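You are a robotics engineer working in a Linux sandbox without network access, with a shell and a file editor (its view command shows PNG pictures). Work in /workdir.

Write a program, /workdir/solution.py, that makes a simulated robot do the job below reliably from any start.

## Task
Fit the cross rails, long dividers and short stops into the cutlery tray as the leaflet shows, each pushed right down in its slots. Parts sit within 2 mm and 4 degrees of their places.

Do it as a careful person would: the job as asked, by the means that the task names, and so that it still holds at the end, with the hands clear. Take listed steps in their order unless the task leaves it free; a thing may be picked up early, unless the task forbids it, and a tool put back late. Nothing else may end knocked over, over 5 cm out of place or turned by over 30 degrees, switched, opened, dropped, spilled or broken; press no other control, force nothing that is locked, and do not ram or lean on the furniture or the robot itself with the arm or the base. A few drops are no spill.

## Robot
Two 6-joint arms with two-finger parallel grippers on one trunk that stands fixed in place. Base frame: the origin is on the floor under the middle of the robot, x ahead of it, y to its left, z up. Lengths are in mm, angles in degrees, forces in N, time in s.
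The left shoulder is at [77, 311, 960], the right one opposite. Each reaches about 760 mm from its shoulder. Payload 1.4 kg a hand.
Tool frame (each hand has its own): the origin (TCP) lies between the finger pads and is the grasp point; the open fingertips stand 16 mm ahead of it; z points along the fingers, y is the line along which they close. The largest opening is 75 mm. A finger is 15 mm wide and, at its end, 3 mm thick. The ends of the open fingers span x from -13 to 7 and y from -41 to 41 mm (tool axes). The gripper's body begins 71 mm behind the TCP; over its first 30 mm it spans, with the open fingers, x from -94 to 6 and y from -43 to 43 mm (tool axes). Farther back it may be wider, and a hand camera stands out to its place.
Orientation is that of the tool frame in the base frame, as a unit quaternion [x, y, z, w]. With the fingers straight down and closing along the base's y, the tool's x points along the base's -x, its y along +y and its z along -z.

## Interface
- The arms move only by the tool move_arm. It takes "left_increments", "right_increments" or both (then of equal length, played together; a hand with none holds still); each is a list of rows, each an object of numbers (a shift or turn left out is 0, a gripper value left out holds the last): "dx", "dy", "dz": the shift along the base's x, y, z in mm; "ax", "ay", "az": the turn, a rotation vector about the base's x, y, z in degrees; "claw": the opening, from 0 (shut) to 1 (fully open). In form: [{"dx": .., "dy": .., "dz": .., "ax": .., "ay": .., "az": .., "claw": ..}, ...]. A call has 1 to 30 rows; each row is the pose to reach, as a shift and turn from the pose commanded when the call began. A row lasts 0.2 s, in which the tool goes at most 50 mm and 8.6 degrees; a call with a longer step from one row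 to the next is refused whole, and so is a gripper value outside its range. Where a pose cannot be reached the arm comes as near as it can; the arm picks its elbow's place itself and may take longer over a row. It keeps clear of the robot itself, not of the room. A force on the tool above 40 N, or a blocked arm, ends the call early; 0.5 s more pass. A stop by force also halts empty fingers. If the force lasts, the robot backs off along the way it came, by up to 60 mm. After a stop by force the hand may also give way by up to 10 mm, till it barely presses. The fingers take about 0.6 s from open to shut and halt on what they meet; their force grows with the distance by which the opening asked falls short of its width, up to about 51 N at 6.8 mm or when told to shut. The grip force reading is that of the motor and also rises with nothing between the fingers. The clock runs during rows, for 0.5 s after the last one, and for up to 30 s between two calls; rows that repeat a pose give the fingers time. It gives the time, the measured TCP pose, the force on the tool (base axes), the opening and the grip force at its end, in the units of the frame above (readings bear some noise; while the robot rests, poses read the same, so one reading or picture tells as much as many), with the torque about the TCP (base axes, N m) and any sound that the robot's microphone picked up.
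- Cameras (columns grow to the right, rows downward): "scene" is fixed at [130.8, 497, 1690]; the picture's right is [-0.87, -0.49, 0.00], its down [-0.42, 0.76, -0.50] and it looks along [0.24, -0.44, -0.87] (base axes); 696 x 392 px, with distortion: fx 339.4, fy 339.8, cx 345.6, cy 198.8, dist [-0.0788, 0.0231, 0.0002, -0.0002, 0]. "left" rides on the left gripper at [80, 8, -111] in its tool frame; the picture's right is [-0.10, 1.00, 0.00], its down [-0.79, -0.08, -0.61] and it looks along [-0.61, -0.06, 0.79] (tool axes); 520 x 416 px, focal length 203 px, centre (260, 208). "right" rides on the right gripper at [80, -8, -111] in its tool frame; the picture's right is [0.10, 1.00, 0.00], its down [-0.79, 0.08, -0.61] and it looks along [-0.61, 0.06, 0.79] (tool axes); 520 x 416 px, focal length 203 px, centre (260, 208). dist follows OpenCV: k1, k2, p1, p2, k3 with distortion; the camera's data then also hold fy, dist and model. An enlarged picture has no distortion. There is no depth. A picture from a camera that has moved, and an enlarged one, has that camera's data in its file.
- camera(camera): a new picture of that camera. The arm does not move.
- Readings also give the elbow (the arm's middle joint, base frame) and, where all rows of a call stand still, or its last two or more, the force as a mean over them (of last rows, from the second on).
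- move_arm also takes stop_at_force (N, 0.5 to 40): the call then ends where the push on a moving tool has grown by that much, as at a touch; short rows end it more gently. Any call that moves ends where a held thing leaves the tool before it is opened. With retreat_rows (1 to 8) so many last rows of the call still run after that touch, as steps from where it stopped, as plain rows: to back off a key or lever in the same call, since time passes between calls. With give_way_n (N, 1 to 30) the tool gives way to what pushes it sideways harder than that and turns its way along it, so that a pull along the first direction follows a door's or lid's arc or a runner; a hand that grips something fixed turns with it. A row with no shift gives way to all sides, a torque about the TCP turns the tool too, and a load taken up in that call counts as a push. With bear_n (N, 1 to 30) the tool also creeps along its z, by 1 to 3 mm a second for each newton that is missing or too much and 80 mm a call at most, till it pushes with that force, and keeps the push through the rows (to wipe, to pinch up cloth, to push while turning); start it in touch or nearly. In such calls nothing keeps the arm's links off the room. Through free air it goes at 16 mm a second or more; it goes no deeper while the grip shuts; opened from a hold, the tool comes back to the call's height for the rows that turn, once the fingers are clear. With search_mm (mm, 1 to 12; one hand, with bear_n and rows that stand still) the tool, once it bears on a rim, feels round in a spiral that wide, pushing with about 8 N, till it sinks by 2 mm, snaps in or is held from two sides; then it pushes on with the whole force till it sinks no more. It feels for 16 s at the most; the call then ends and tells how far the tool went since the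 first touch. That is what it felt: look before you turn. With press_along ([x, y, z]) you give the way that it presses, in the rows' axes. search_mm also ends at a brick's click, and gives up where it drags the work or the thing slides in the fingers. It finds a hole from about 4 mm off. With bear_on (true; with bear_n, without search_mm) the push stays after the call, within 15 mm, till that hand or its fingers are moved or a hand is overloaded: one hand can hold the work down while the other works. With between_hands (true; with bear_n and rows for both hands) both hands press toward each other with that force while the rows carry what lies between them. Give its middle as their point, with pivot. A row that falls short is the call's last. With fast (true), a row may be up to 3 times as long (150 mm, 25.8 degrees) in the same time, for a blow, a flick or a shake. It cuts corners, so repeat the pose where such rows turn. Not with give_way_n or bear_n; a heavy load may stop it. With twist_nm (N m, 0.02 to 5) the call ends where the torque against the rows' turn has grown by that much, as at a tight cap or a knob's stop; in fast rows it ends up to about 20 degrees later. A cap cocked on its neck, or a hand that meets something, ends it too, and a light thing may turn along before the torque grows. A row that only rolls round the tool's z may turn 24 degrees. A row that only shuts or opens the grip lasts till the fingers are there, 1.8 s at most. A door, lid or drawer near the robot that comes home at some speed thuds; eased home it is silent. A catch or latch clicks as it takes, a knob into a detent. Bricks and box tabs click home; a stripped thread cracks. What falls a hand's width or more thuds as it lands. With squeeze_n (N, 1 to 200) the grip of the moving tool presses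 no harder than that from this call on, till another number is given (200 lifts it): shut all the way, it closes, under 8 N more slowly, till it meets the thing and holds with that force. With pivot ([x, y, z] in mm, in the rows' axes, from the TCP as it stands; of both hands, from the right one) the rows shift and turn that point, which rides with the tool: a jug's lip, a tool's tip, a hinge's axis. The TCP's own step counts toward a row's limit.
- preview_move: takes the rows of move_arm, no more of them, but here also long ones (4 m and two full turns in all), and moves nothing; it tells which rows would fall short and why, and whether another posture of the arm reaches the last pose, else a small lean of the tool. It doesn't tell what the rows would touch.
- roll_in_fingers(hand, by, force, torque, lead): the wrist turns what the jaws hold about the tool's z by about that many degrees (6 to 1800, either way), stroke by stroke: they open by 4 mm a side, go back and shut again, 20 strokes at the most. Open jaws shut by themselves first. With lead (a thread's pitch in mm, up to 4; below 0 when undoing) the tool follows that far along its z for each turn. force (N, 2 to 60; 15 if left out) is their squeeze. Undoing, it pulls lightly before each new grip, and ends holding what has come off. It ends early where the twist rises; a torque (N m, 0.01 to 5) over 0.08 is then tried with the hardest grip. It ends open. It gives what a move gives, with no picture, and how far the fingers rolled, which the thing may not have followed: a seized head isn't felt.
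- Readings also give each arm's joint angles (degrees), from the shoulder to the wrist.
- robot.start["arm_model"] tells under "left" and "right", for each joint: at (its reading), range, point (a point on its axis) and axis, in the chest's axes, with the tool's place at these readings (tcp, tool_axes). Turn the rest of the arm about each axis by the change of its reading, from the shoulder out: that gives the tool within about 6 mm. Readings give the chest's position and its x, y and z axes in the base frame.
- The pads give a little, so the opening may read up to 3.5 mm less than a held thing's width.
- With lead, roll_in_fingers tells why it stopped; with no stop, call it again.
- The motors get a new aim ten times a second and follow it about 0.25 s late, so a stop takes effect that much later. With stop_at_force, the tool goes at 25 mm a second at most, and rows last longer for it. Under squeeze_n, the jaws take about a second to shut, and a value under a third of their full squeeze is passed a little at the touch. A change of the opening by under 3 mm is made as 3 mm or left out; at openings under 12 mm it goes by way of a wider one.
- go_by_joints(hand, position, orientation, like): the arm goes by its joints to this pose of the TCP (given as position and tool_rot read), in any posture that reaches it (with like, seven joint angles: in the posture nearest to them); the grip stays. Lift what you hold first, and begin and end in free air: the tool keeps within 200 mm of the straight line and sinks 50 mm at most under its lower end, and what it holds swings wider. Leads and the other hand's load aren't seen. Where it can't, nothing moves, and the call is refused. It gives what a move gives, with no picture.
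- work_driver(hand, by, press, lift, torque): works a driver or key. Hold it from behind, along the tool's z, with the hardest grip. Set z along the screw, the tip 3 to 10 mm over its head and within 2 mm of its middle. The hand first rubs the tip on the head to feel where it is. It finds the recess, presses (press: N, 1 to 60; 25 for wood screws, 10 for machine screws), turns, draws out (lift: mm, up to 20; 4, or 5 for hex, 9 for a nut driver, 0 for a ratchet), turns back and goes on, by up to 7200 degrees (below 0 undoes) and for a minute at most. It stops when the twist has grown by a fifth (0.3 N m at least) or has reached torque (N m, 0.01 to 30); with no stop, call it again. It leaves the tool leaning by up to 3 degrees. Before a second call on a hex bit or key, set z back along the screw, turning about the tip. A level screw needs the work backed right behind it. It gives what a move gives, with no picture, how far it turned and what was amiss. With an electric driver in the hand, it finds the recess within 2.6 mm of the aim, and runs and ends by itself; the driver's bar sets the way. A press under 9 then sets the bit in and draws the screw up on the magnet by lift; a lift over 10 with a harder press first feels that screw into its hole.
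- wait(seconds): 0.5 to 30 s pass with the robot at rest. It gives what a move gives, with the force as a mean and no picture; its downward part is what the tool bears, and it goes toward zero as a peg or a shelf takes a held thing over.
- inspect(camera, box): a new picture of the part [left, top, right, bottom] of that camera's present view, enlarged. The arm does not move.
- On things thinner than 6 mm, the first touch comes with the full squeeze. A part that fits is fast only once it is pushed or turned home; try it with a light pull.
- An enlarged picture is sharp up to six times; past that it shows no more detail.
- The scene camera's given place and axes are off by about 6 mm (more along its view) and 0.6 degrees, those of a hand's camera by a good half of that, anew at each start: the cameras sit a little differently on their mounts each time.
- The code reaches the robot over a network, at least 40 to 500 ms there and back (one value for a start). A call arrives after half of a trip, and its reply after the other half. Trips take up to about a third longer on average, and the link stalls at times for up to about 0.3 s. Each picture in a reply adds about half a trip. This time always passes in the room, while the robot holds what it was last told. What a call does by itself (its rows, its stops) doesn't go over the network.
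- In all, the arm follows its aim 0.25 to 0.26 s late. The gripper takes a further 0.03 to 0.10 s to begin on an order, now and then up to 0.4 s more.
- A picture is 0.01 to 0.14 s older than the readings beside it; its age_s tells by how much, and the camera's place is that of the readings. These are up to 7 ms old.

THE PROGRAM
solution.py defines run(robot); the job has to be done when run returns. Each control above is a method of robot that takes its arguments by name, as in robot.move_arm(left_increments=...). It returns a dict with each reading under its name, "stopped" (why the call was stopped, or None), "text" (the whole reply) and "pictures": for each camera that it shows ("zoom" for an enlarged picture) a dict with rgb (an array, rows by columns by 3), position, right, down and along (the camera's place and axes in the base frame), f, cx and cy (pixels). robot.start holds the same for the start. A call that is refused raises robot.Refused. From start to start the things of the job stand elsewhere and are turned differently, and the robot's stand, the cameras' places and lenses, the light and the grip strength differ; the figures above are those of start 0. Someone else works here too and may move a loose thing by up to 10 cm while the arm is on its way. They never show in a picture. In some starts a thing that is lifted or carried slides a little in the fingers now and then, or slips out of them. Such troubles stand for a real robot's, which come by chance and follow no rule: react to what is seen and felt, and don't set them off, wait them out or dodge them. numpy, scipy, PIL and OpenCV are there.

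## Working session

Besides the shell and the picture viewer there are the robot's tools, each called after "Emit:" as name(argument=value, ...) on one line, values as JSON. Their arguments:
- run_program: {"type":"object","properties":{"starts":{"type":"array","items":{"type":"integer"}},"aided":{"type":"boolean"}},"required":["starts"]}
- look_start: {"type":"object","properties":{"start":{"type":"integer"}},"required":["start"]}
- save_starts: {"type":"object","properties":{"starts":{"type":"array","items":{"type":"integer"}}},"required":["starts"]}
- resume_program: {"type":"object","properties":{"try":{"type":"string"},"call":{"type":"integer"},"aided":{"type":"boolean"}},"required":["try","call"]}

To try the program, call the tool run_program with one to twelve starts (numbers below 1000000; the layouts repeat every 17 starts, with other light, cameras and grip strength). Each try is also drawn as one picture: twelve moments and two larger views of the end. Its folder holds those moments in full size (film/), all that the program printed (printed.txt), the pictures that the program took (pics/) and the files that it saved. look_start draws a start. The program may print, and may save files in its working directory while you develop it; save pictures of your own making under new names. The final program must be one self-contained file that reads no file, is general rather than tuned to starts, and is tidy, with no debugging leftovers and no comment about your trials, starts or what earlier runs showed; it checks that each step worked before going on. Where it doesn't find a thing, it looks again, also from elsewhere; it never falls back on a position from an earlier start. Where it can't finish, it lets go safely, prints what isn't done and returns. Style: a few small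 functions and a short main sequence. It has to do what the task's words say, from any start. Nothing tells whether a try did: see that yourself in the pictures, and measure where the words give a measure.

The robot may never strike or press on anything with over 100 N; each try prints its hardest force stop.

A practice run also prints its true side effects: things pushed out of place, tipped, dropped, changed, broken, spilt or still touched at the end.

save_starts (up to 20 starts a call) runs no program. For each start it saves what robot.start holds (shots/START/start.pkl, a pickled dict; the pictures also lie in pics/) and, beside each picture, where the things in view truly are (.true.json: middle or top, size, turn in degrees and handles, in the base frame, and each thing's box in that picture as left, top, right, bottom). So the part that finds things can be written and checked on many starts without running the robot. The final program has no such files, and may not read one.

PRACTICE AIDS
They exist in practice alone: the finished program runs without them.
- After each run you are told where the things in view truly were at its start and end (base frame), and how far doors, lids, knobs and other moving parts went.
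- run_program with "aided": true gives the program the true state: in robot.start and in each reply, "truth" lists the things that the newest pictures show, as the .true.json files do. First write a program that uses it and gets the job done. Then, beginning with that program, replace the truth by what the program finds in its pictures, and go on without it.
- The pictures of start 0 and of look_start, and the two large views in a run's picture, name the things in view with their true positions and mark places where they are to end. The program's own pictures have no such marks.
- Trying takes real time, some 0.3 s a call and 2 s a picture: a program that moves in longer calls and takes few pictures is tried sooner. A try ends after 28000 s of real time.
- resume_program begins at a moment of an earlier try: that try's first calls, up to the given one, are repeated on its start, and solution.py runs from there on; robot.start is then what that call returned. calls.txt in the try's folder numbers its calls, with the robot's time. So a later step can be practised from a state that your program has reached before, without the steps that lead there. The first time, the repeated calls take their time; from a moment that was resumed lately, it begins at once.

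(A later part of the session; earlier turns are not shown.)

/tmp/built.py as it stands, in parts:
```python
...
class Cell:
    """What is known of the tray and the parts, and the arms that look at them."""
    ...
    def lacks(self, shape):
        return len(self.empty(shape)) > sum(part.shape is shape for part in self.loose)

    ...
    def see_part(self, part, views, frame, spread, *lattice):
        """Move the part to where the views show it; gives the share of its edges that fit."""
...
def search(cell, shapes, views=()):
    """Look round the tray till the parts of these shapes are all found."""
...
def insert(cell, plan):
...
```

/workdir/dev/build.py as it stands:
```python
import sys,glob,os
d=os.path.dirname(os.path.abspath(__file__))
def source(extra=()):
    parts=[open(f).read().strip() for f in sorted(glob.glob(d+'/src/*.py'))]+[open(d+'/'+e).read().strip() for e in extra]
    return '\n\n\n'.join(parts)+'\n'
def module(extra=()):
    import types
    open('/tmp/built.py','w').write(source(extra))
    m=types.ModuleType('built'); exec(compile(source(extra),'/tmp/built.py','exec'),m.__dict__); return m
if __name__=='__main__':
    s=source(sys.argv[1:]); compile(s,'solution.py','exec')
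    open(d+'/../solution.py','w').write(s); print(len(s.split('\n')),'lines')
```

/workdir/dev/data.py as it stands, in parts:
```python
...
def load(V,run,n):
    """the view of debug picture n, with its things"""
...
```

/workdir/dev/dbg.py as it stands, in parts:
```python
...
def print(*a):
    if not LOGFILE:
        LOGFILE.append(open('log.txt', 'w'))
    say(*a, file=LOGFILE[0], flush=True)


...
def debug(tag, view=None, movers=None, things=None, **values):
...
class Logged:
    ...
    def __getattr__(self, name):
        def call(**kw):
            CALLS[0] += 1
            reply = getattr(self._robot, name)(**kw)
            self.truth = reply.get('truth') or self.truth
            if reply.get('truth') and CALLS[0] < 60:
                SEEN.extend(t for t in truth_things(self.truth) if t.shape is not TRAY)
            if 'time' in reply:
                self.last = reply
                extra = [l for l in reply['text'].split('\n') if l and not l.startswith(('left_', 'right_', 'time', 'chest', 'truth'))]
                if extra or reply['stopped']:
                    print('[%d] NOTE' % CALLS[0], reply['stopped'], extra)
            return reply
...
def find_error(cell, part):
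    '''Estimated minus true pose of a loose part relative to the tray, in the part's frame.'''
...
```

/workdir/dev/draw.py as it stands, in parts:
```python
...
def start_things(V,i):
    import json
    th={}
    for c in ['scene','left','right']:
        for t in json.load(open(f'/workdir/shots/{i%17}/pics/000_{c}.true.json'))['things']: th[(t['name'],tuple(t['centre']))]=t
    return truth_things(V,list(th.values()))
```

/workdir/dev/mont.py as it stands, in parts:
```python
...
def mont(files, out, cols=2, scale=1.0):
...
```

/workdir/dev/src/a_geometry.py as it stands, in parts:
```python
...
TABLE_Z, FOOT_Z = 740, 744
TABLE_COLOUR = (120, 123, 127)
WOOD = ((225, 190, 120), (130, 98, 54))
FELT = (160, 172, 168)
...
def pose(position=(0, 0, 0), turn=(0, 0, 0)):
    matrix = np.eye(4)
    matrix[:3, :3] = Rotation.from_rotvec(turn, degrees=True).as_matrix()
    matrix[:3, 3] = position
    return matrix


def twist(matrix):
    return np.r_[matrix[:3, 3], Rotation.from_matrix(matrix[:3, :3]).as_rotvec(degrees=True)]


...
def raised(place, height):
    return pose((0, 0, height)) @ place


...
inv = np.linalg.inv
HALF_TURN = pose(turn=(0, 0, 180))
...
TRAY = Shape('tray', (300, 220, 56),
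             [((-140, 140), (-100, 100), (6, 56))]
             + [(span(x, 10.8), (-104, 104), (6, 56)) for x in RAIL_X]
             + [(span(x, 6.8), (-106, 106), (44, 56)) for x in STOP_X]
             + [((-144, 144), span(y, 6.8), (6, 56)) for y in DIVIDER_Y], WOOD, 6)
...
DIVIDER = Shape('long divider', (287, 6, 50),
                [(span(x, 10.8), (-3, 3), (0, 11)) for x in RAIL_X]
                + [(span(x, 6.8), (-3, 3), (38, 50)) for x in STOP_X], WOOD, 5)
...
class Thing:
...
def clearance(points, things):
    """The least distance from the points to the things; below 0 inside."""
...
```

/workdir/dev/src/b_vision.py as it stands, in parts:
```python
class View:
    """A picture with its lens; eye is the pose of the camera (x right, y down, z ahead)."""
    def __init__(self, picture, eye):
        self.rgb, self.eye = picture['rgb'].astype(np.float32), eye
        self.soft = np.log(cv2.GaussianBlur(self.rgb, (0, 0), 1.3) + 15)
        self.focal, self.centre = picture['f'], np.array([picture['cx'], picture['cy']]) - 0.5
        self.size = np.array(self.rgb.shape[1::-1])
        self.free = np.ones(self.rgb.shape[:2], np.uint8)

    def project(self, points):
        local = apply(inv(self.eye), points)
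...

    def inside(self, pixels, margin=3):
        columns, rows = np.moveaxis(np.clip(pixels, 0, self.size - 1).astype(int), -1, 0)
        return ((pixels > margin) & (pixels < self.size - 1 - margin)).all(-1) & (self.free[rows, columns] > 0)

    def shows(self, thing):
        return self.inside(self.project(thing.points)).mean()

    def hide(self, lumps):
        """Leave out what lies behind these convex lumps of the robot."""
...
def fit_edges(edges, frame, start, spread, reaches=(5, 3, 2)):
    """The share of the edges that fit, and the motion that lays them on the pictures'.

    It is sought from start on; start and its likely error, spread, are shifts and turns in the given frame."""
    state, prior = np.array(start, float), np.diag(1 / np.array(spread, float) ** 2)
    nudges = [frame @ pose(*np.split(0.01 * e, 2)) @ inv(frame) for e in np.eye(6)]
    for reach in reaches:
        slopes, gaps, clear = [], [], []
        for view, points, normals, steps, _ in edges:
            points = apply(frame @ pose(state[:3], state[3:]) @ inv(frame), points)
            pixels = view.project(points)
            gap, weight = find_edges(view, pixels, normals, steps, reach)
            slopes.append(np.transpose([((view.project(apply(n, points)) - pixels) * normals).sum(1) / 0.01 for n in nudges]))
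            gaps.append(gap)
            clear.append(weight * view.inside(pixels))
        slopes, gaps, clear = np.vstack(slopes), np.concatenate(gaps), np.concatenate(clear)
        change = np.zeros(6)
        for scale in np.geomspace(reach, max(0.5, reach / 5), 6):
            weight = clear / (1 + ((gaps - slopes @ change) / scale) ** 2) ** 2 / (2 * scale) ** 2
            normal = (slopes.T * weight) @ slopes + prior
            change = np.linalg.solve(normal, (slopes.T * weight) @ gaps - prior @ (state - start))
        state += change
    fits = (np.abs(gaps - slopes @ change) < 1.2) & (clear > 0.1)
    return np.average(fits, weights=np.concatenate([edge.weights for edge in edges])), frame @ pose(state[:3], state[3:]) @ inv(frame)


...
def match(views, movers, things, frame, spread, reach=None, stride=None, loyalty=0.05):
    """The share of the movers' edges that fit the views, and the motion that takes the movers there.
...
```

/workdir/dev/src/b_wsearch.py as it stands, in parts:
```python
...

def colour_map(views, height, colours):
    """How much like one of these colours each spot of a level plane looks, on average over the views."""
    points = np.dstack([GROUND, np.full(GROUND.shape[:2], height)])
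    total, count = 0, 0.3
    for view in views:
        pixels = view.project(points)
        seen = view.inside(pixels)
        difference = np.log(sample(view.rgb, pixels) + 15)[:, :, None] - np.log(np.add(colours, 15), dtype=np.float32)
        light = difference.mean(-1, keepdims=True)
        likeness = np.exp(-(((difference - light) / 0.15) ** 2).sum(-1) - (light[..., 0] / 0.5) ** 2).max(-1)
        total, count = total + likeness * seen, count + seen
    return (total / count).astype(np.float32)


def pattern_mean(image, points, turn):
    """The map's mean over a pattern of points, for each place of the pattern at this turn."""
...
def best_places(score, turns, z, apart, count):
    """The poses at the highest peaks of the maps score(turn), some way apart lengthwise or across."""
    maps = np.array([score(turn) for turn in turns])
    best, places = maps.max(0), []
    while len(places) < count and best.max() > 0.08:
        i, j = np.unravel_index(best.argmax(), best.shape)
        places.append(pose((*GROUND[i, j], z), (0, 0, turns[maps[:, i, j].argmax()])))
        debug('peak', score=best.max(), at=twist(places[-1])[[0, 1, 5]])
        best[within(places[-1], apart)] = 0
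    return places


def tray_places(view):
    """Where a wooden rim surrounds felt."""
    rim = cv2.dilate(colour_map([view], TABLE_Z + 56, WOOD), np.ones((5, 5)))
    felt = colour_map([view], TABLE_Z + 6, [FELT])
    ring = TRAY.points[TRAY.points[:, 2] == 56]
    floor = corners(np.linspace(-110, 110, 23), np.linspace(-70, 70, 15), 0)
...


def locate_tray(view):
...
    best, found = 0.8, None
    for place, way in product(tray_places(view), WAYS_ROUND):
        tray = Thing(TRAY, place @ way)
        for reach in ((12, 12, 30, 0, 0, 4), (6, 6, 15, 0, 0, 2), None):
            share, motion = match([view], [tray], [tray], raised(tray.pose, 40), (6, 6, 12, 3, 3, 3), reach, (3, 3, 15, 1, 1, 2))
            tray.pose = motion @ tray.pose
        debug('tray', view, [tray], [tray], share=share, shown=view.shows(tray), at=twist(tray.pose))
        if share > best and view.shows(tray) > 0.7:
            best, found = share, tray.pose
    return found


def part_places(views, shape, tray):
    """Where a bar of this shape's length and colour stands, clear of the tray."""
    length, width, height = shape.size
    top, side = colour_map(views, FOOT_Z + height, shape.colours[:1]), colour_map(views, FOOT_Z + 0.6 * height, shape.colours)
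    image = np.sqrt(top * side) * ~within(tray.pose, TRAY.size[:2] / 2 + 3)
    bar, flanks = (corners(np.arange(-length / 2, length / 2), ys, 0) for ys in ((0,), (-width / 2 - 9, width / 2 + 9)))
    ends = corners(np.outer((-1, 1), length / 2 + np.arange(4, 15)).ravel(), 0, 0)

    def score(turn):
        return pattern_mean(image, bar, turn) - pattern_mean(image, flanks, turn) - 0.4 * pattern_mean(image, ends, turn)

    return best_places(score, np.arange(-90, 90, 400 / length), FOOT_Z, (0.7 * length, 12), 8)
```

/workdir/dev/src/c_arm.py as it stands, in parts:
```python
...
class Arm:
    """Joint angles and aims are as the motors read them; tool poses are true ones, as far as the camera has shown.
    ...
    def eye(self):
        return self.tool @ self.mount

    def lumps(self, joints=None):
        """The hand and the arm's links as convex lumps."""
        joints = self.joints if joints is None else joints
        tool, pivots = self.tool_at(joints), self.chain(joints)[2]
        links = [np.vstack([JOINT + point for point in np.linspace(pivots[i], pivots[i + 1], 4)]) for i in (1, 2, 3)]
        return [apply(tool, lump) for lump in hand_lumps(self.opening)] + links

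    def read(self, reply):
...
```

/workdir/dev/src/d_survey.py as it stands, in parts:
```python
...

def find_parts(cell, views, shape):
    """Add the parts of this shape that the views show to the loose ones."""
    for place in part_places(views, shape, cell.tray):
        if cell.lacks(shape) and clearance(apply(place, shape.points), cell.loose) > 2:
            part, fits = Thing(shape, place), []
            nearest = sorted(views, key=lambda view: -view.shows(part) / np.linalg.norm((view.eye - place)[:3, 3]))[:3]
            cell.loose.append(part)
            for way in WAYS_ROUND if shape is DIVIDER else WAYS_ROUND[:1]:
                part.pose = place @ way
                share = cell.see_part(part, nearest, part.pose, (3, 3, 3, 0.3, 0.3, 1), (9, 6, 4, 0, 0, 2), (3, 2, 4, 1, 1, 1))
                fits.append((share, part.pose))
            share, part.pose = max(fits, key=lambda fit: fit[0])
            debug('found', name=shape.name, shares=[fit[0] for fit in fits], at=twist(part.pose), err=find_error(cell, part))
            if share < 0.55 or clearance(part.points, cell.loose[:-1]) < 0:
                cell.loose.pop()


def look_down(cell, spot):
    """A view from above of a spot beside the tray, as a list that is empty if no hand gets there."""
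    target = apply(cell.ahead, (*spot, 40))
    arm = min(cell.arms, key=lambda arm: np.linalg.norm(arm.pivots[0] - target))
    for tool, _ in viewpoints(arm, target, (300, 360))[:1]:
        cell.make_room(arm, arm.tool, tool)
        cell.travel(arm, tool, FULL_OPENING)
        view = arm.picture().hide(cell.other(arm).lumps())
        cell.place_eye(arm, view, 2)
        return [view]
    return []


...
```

View /tmp/a.png

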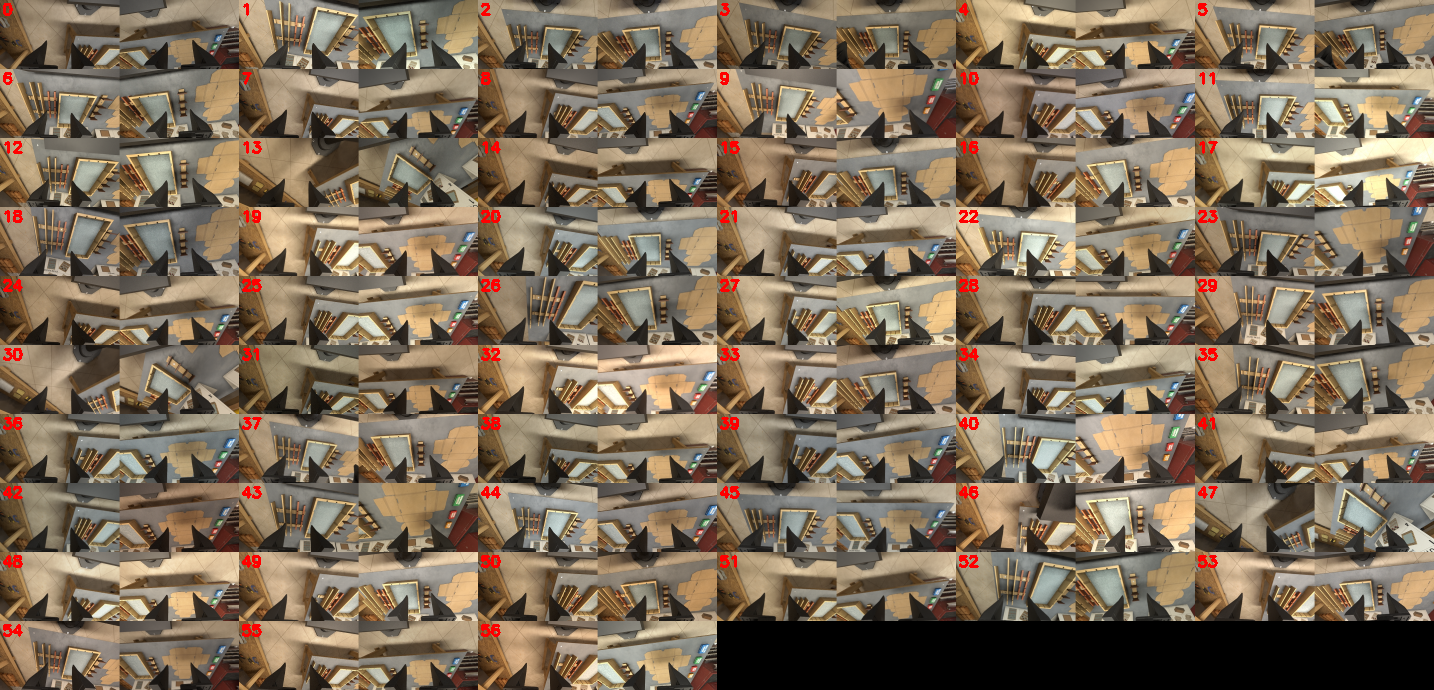

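```bash
cd /workdir; python3 - <<'EOF'
import sys; sys.path.insert(0,'dev')
import cv2,mont,re
def f(s,n): 
    import glob; return cv2.imread(glob.glob(f'runs/016_start{s}/d{n:03d}_*.jpg')[0])
ims=[cv2.resize(f(17,13)[80:380,0:375],None,fx=1.85,fy=1.85,interpolation=cv2.INTER_CUBIC)]
for s,pat in ((18,'368.9'),(18,'583.4'),(22,'-82.5')):
    L=open(f'runs/016_start{s}/log.txt').read().split('\n')
    i=[i for i,l in enumerate(L) if 'found' in l and pat in l][0]
    k=[int(re.search(r'd(\d+)_',l)[1]) for l in L[i-3:i]]
    ims.append(cv2.resize(f(s,k[0]),None,fx=.89,fy=.89))
mont.mont(ims,'/tmp/a.png',2,1)
EOF
```

```text
(no output)
```

View /tmp/a.png

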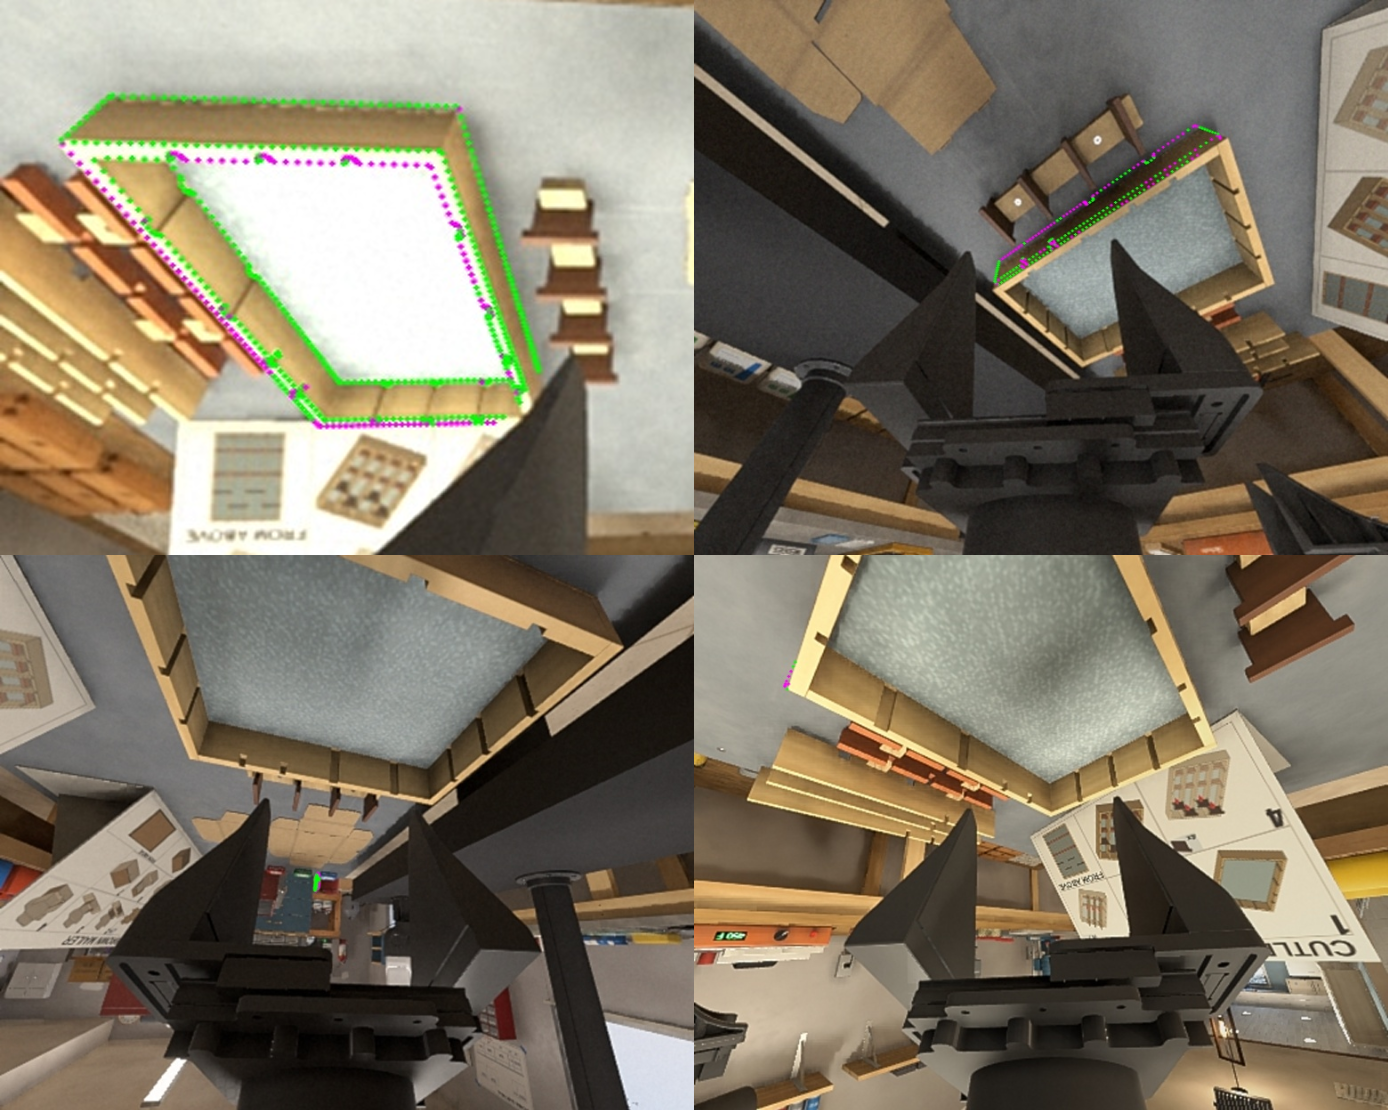

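```bash
cd /workdir/dev; cat > ed.py <<'EOF'
def edit(path, *pairs):
    s=open(path).read()
    for a,b in pairs:
        assert s.count(a)==1,(path,a,s.count(a))
        s=s.replace(a,b)
    open(path,'w').write(s)
EOF
python3 - <<'EOF'
from ed import edit
edit('dbg.py',("not l.startswith(('left_', 'right_', 'time', 'chest', 'truth'))","not l.startswith(('left_', 'right_', 'time', 'chest', 'truth')) and 'joints allow' not in l"))
edit('src/b_vision.py',
("        self.free = np.ones(self.rgb.shape[:2], np.uint8)\n","        self.free = np.ones(self.rgb.shape[:2], np.uint8)\n        self.glare = cv2.erode(self.rgb[..., 1], np.ones((3, 3))) > 240\n"),
("    def shows(self, thing):","""    def exposure(self):
        \"\"\"How much brighter than usual the grey table looks.\"\"\"
        grey = (self.soft[..., 0] - self.soft[..., 2] < 0.12) & (self.rgb[..., 1] > 70) & (self.free > 0)
        return np.median(np.r_[self.rgb[grey, 1], TABLE_COLOUR[1]]) / TABLE_COLOUR[1]

    def shows(self, thing):"""),
("""        slopes, gaps, clear = [], [], []
        for view, points, normals, steps, _ in edges:""","""        slopes, gaps, clear, counts = [], [], [], []
        for view, points, normals, steps, weights in edges:"""),
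("""            clear.append(weight * view.inside(pixels))
""","""            clear.append(weight * view.inside(pixels))
            counts.append(weights * np.where(view.glare[view.index(pixels)], 0.1, 1))
"""),
("weights=np.concatenate([edge.weights for edge in edges]))","weights=np.concatenate(counts))"),
("""    def inside(self, pixels, margin=3):
        columns, rows = np.moveaxis(np.clip(pixels, 0, self.size - 1).astype(int), -1, 0)
        return ((pixels > margin) & (pixels < self.size - 1 - margin)).all(-1) & (self.free[rows, columns] > 0)
""","""    def index(self, pixels):
        return tuple(np.moveaxis(np.clip(pixels + 0.5, 0, self.size - 1).astype(int), -1, 0)[::-1])

    def inside(self, pixels):
        return ((pixels > 3) & (pixels < self.size - 4)).all(-1) & (self.free[self.index(pixels)] > 0)
"""))
edit('src/b_wsearch.py',
("""    \"\"\"How much like one of these colours each spot of a level plane looks, on average over the views.\"\"\"""",
 """    \"\"\"How much like one of these colours each spot of a level plane looks; near views count most.\"\"\""""),
("def colour_map(views, height, colours):","def colour_map(views, height, colours, near):"),
("        seen = view.inside(pixels)\n","        seen = view.inside(pixels) / (1 + (np.linalg.norm(points - view.eye[:3, 3], axis=-1) / near) ** 6)\n"),
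("np.log(np.add(colours, 15), dtype=np.float32)","np.log(np.minimum(np.multiply(colours, view.exposure()), 255) + 15)"),
("total, count = 0, 0.3","total, count = 0, 0.1"),
("colour_map([view], TABLE_Z + 56, WOOD)","colour_map([view], TABLE_Z + 56, WOOD, 900)"),
("colour_map([view], TABLE_Z + 6, [FELT])","colour_map([view], TABLE_Z + 6, [FELT], 900)"),
("colour_map(views, FOOT_Z + height, shape.colours[:1]), colour_map(views, FOOT_Z + 0.6 * height, shape.colours)","colour_map(views, FOOT_Z + height, shape.colours[:1], 330), colour_map(views, FOOT_Z + 0.6 * height, shape.colours, 330)"),
("""    return best_places(lambda turn: pattern_mean(rim, ring, turn) * pattern_mean(felt, floor, turn), np.arange(-90, 90, 4), TABLE_Z, 25, 3)
""","""    walls = [ring[ring[:, axis] * sign >= TRAY.size[axis] / 2 - 10] for axis, sign in product((0, 1), (1, -1))]

    def score(turn):
        return np.prod([pattern_mean(rim, wall, turn) + 0.1 for wall in walls], 0) ** 0.5 * pattern_mean(felt, floor, turn)

    return best_places(score, np.arange(-90, 90, 4), TABLE_Z, 25, 4)
"""),
("best.max() > 0.08","best.max() > 0.05"))
EOF
cat > /tmp/t7.py <<'EOF'
import sys; sys.path.insert(0,'/workdir/dev')
import build,data,pickle,numpy as np,cv2,json,glob,time,draw,os
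os.chdir('/tmp/sim')
V=build.module(['dbg.py'])
SC=[]
V.debug=lambda tag,*a,**k: SC.append((tag,k))
np.set_printoptions(precision=2,suppress=True,linewidth=200)
def test(name,v,true):
    if v.shows(true)<0.8: return
    SC.clear(); p=V.locate_tray(v)
    pk=[(k['score'],np.linalg.norm(k['at'][:2]-true.pose[:2,3])) for t,k in SC if t=='peak']
    sh=sorted([k['share'] for t,k in SC if t=='tray'])[::-1]
    d=None if p is None else V.twist(V.inv(true.pose)@p)[[0,1,5]].round()
    bad=d is None or abs(d[2])>10 or np.abs(d).max()>70
    R.append((sh[0] if sh else 0,bad))
    if bad or sh[0]<.86: print(name,'exp %.2f shown %.2f'%(v.exposure(),v.shows(true)),['%.2f@%.0f'%x for x in pk],np.array(sh[:3]),d,flush=True)
R=[]
class Rb: pass
for s in range(57):
    r=Rb(); r.start=pickle.load(open(f'/workdir/shots/{s}/start.pkl','rb'))
    true=[t for t in draw.start_things(V,s) if t.shape is V.TRAY][0]
    for side in ('left','right'):
        arm=V.Arm(r,side); v=V.View(r.start['pictures'][side],arm.eye).hide(arm.lumps()[:-3])
        test('%d %s'%(s,side),v,true)
for s in (17,18,22,23,30,33):
    run='/workdir/runs/016_start%d'%s; true=[t for t in draw.start_things(V,s) if t.shape is V.TRAY][0]
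    D=pickle.load(open(run+'/dump.pkl','rb')); calls=set()
    for f in sorted(glob.glob(run+'/d*_tray.jpg')):
        n=int(os.path.basename(f)[1:4])
        if D[n]['call'] not in calls:
            calls.add(D[n]['call']); test('post %d %d'%(s,n),data.load(V,run,n)[0],true)
print(len(R),sum(b for _,b in R),np.percentile([a for a,b in R],[10,50]))
EOF
time python3 /tmp/t7.py
```

```text
11 left exp 1.35 shown 0.80 ['0.16@75', '0.14@99', '0.13@72', '0.13@75'] [0.84 0.69 0.2 ] [-47.  -5.  -5.]
12 left exp 1.11 shown 0.85 ['0.33@20', '0.21@48', '0.19@70', '0.16@11'] [0.85 0.81 0.66] [ -5. -14.  -2.]
26 left exp 0.94 shown 0.86 ['0.31@30', '0.24@53', '0.20@28', '0.19@20'] [0.85 0.67 0.44] [-15.  23.  -0.]
29 left exp 1.02 shown 0.85 ['0.33@19', '0.23@45', '0.20@72', '0.15@45'] [0.83 0.68 0.46] [ -5. -16.  -1.]
35 left exp 1.00 shown 0.85 ['0.30@31', '0.20@47', '0.19@80', '0.15@60'] [0.82 0.81 0.66] [ -3. -33.   1.]
46 left exp 1.42 shown 0.85 ['0.26@12', '0.15@64', '0.14@48', '0.13@16'] [0.84 0.84 0.73] [ -2. -10.  -2.]
52 left exp 1.01 shown 0.85 ['0.30@33', '0.23@47', '0.21@77', '0.18@60'] [0.86 0.68 0.44] [ -2. -32.   0.]
54 left exp 0.89 shown 0.84 ['0.19@52', '0.16@60', '0.15@91', '0.15@27'] [0.29 0.27 0.2 ] None
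post 17 1 exp 1.76 shown 0.92 ['0.66@18', '0.50@45', '0.44@98', '0.43@14'] [0.83 0.83 0.83] [-13.  -9.   1.]
post 17 13 exp 1.75 shown 0.91 ['0.72@11', '0.49@31', '0.47@38', '0.47@86'] [0.82 0.82 0.82] [ -8. -11.   1.]
post 17 19 exp 1.48 shown 0.89 ['0.28@41', '0.25@30', '0.25@70', '0.24@72'] [0.85 0.78 0.57] [-22.   5.   1.]
post 23 1 exp 0.87 shown 0.83 ['0.31@76', '0.26@54', '0.25@34', '0.23@61'] [0.84 0.76 0.57] [  6. -25.   1.]
post 33 11 exp 1.13 shown 0.85 ['0.19@27', '0.13@51', '0.11@60', '0.11@85'] [0.86 0.78 0.49] [-16.   2.   2.]
53 1 [0.84 0.92]
real	2m7.358s
user	2m7.747s
sys	0m0.812s
```

```bash
cd /workdir/dev; python3 - <<'EOF'
from ed import edit
s=open('src/b_wsearch.py').read()
a=s.index('def locate_tray'); b=s.index('def part_places')
s=s[:a]+'''def locate_tray(view):
    """The tray's pose as this view alone has it, or None."""
    def fitted(place):
        tray = Thing(TRAY, place)
        for reach in ((12, 12, 30, 0, 0, 4), (6, 6, 15, 0, 0, 2), None):
            share, motion = match([view], [tray], [tray], raised(tray.pose, 40), (6, 6, 12, 3, 3, 3), reach, (3, 3, 15, 1, 1, 2))
            tray.pose = motion @ tray.pose
        debug('tray', view, [tray], [tray], share=share, shown=view.shows(tray), at=twist(tray.pose))
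        return Fit(share * (view.shows(tray) > 0.75), tray.pose)

    best = best_fit(map(fitted, tray_places(view)))
    return best_fit([best, fitted(best.pose @ HALF_TURN)]).pose if best.share > 0.72 else None


'''+s[b:]
s=s.replace("\n\n\ndef colour_map","""
Fit = namedtuple('Fit', 'share pose')


def best_fit(fits):
    return max(fits, key=lambda fit: fit.share, default=Fit(0, None))


def colour_map""")
open('src/b_wsearch.py','w').write(s)
s=open('src/d_survey.py').read()
a=s.index('def find_parts'); b=s.index('def look_down')
s=s[:a]+'''def find_parts(cell, views, shape):
    """Add the parts of this shape that near views show well to the loose ones."""
    def fitted(part, place):
        part.pose = place
        near = [view for view in views if view.shows(part) > 0.8 and np.linalg.norm((view.eye - place)[:2, 3]) < 330]
        near.sort(key=lambda view: np.linalg.norm((view.eye - place)[:2, 3]))
        turn = 200 / shape.size[0]
        share = cell.see_part(part, near[:3], place, (3, 3, 3, 0.3, 0.3, turn), (9, 6, 4, 0, 0, 3 * turn), (3, 2, 4, 1, 1, turn))
        debug('found', name=shape.name, share=share, views=len(near), at=twist(part.pose), err=find_error(cell, part))
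        return Fit(share, part.pose)

    for place in part_places(views, shape, cell.tray):
        others, part = cell.things, Thing(shape, place)
        if cell.lacks(shape) and clearance(part.points, others) > 1:
            cell.loose.append(part)
            best = best_fit(fitted(part, place @ way) for way in ways_round(shape, DIVIDER))
            part.pose = best.pose
            if best.share < 0.6 or clearance(part.points, others) < 0:
                cell.loose.remove(part)


'''+s[b:]
s=s.replace("ways_round(shape, DIVIDER)","WAYS_ROUND[:1 + (shape is DIVIDER)]")
open('src/d_survey.py','w').write(s)
EOF
cat > /tmp/t8.py <<'EOF'
import sys; sys.path.insert(0,'/workdir/dev')
import build,data,pickle,numpy as np,cv2,json,glob,time,draw,os
os.chdir('/tmp/sim')
V=build.module(['dbg.py'])
np.set_printoptions(precision=1,suppress=True,linewidth=200)
SC=[]
V.debug=lambda tag,*a,**k: SC.append((tag,k))
class Rb: pass
for run in sys.argv[1:]:
    s=int(run.split('start')[1]); run='/workdir/runs/'+run
    r=Rb(); r.start=pickle.load(open(f'/workdir/shots/{s%17}/start.pkl','rb')); r.truth=None
    true=draw.start_things(V,s); tt=[t for t in true if t.shape is V.TRAY][0]
    ns=[int(os.path.basename(f)[1:4]) for f in sorted(glob.glob(run+'/d*_eye.jpg'))][:10]
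    views=[data.load(V,run,n)[0] for n in ns]
    cell=V.Cell(r); cell.tray=data.load(V,run,ns[-1])[1][0]
    def err(cell,part):
        mine=tt.pose@V.inv(cell.tray.pose)@part.pose
        return V.twist(V.inv(min([t for t in true if t.shape is part.shape],key=lambda t:np.linalg.norm(t.pose[:3,3]-mine[:3,3])).pose)@mine)[[0,1,2,5]]
    V.find_error=err
    print(run)
    for sh in V.SEATS:
        SC.clear(); V.find_parts(cell,views,sh)
        print('  ',sh.name[-4:],'LACKS' if cell.lacks(sh) else '',np.array([k['score']*10 for t,k in SC if t=='peak']),*['%.2f/%d%s'%(k['share'],k['views'],k['err'].round().astype(int)) for t,k in SC if t=='found' and not (sh is V.DIVIDER and abs(k['err'][3])>170)], 'flip',np.array([k['share']*10 for t,k in SC if t=='found' and (sh is V.DIVIDER and abs(k['err'][3])>170)]),flush=True)
EOF
time python3 /tmp/t8.py 016_start{18,22,23,30,33} | sed 's/  */ /g'
```

```text
/workdir/runs/016_start18
 rail [3.8 3.4 1.1 0.9 0.8 0.8 0.7 0.7] 0.91/3[ 0 -1 -2 0] 0.93/4[ 0 0 -1 0] flip []
 ider [4. 3.3 2.4 1.6 1.1 1.1 0.9 0.8] 0.82/2[ 0 -1 -2 0] 0.95/1[ 1 -2 -1 0] 0.97/1[-1 -1 2 0] flip [7.1 8.4 7.5]
 stop [4.6 3.8 3.4 2.7 2.6 2.5 2.4 2.2] 0.92/2[ -1 0 -2 179] 0.93/2[0 0 0 0] 0.90/2[ 0 0 -1 0] 0.84/1[ 0 -2 -2 179] flip []
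/workdir/runs/016_start22
 rail [4.7 4.7 2.4 1.4 1.3 1.3 1.3 1.2] 0.87/5[ 1 -1 -2 0] 0.87/6[ 1 0 -1 0] flip []
 ider LACKS [3.8 3.2 1.7 1.4 1.2 1.2 1.2 1.1] 0.70/4[ 0 -1 -2 0] 0.81/1[ 2 -1 1 0] 0.00/0[-277 397 -1 89] 0.00/0[-277 397 -1 -91] 0.38/5[162 254 -1 -90] 0.31/4[162 254 -1 90] 0.00/0[ -26 -135 4 -75] 0.00/0[ -26 -135 4 105] 0.27/1[ 78 -25 4 -2] flip [5.7 6.3 2.7]
 stop [4.3 4.1 4.1 3.6 2.3 1.6 1.3 1.2] 0.86/5[ -1 0 -2 180] 0.87/4[ 0 1 -1 0] 0.89/6[-1 0 -1 -1] 0.85/4[ -1 1 -2 179] flip []
/workdir/runs/016_start23
 rail [4.2 1.5 1.1 1.1 1. 0.8 0.8 0.8] 0.88/3[-1 -1 -2 0] 0.89/6[-1 1 1 0] flip []
 ider LACKS [4.2 3.3 1.7 1.7 1.2 1.1 1.1 1.1] 0.58/2[-1 -1 -2 0] 0.00/0[ 0 1 -1 0] 0.00/0[-137 698 -1 89] 0.00/0[-137 698 -1 -91] 0.00/0[156 655 -1 56] 0.00/0[ 156 655 -1 -124] 0.00/0[-39 408 -1 -2] flip [0. 0. 0.]
 stop [5.4 4.7 4.3 3.5 2.8 2.5 2.2 2.2] 0.89/2[-2 1 -2 0] 0.86/4[ 0 1 -1 -1] 0.91/1[ -2 0 -1 180] 0.63/1[-11 0 3 1] flip []
/workdir/runs/016_start30
 rail [5.3 5.2 1.5 1.4 1.3 1.3 1.2 1.1] 0.88/7[ 0 0 -1 0] 0.90/6[ 0 0 -1 0] flip []
 ider LACKS [4.3 3.7 3.1 1.7 1.3 0.8 0.8 0.7] 0.75/1[ 0 -1 -1 0] 0.60/1[ 0 0 -1 0] 0.38/1[ 1 -1 -1 0] 0.00/0[ 20 574 -1 -123] 0.00/0[ 20 574 -1 57] flip [5.4 4.5 2.6]
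 stop [4.3 3.9 3.7 3.7 2.3 1.6 1.2 1.2] 0.87/6[ 0 0 -1 0] 0.83/6[ 0 0 0 -1] 0.83/7[0 0 0 0] 0.80/6[ 0 0 0 -1] flip []
/workdir/runs/016_start33
 rail [5.5 4.6 1.4 1.2 1.2 1.2 1.1 1. ] 0.87/5[ 1 -1 -2 0] 0.89/6[1 0 0 0] flip []
 ider LACKS [3.7 3.4 3.2 1.2 1. 1. 1. 0.9] 0.73/3[ 1 -1 -2 0] 0.70/2[ 1 -2 -3 0] 0.00/0[ 2 -2 -1 0] 0.95/6[ -6 343 0 0] 0.00/0[-199 13 -1 -9] flip [6.1 6.2 0. 9.6 0. ]
 stop [4.9 4.7 4. 3.9 2.5 1.3 1.2 1.2] 0.88/6[ 0 0 0 179] 0.86/4[ 0 0 -1 0] 0.85/5[ 0 0 -1 -1] 0.87/6[ 1 -1 0 -1] flip []
real	0m38.573s
user	0m38.525s
sys	0m0.658s
```

```bash
cd /workdir; python3 - <<'EOF'
import sys; sys.path.insert(0,'dev')
import cv2,mont,glob,pickle,os,numpy as np
ims=[]
for s in (18,22,23,30,33):
    fs=sorted(glob.glob(f'runs/016_start{s}/d*_eye.jpg'))[8:10]
    D=pickle.load(open(f'runs/016_start{s}/dump.pkl','rb'))
    for f in fs[:1]:
        d=D[int(os.path.basename(f)[1:4])]; print(s,(np.linalg.inv(d['things'][0][1])@d['eye'])[:3,3].round())
        ims.append(cv2.imread(f))
mont.mont(ims,'/tmp/a.png',3,.6)
EOF
```

```text
18 [ -71. -216.  334.]
22 [-140. -274.  303.]
23 [-135. -186.  307.]
30 [-36. -33. 259.]
33 [-140. -272.  306.]
```

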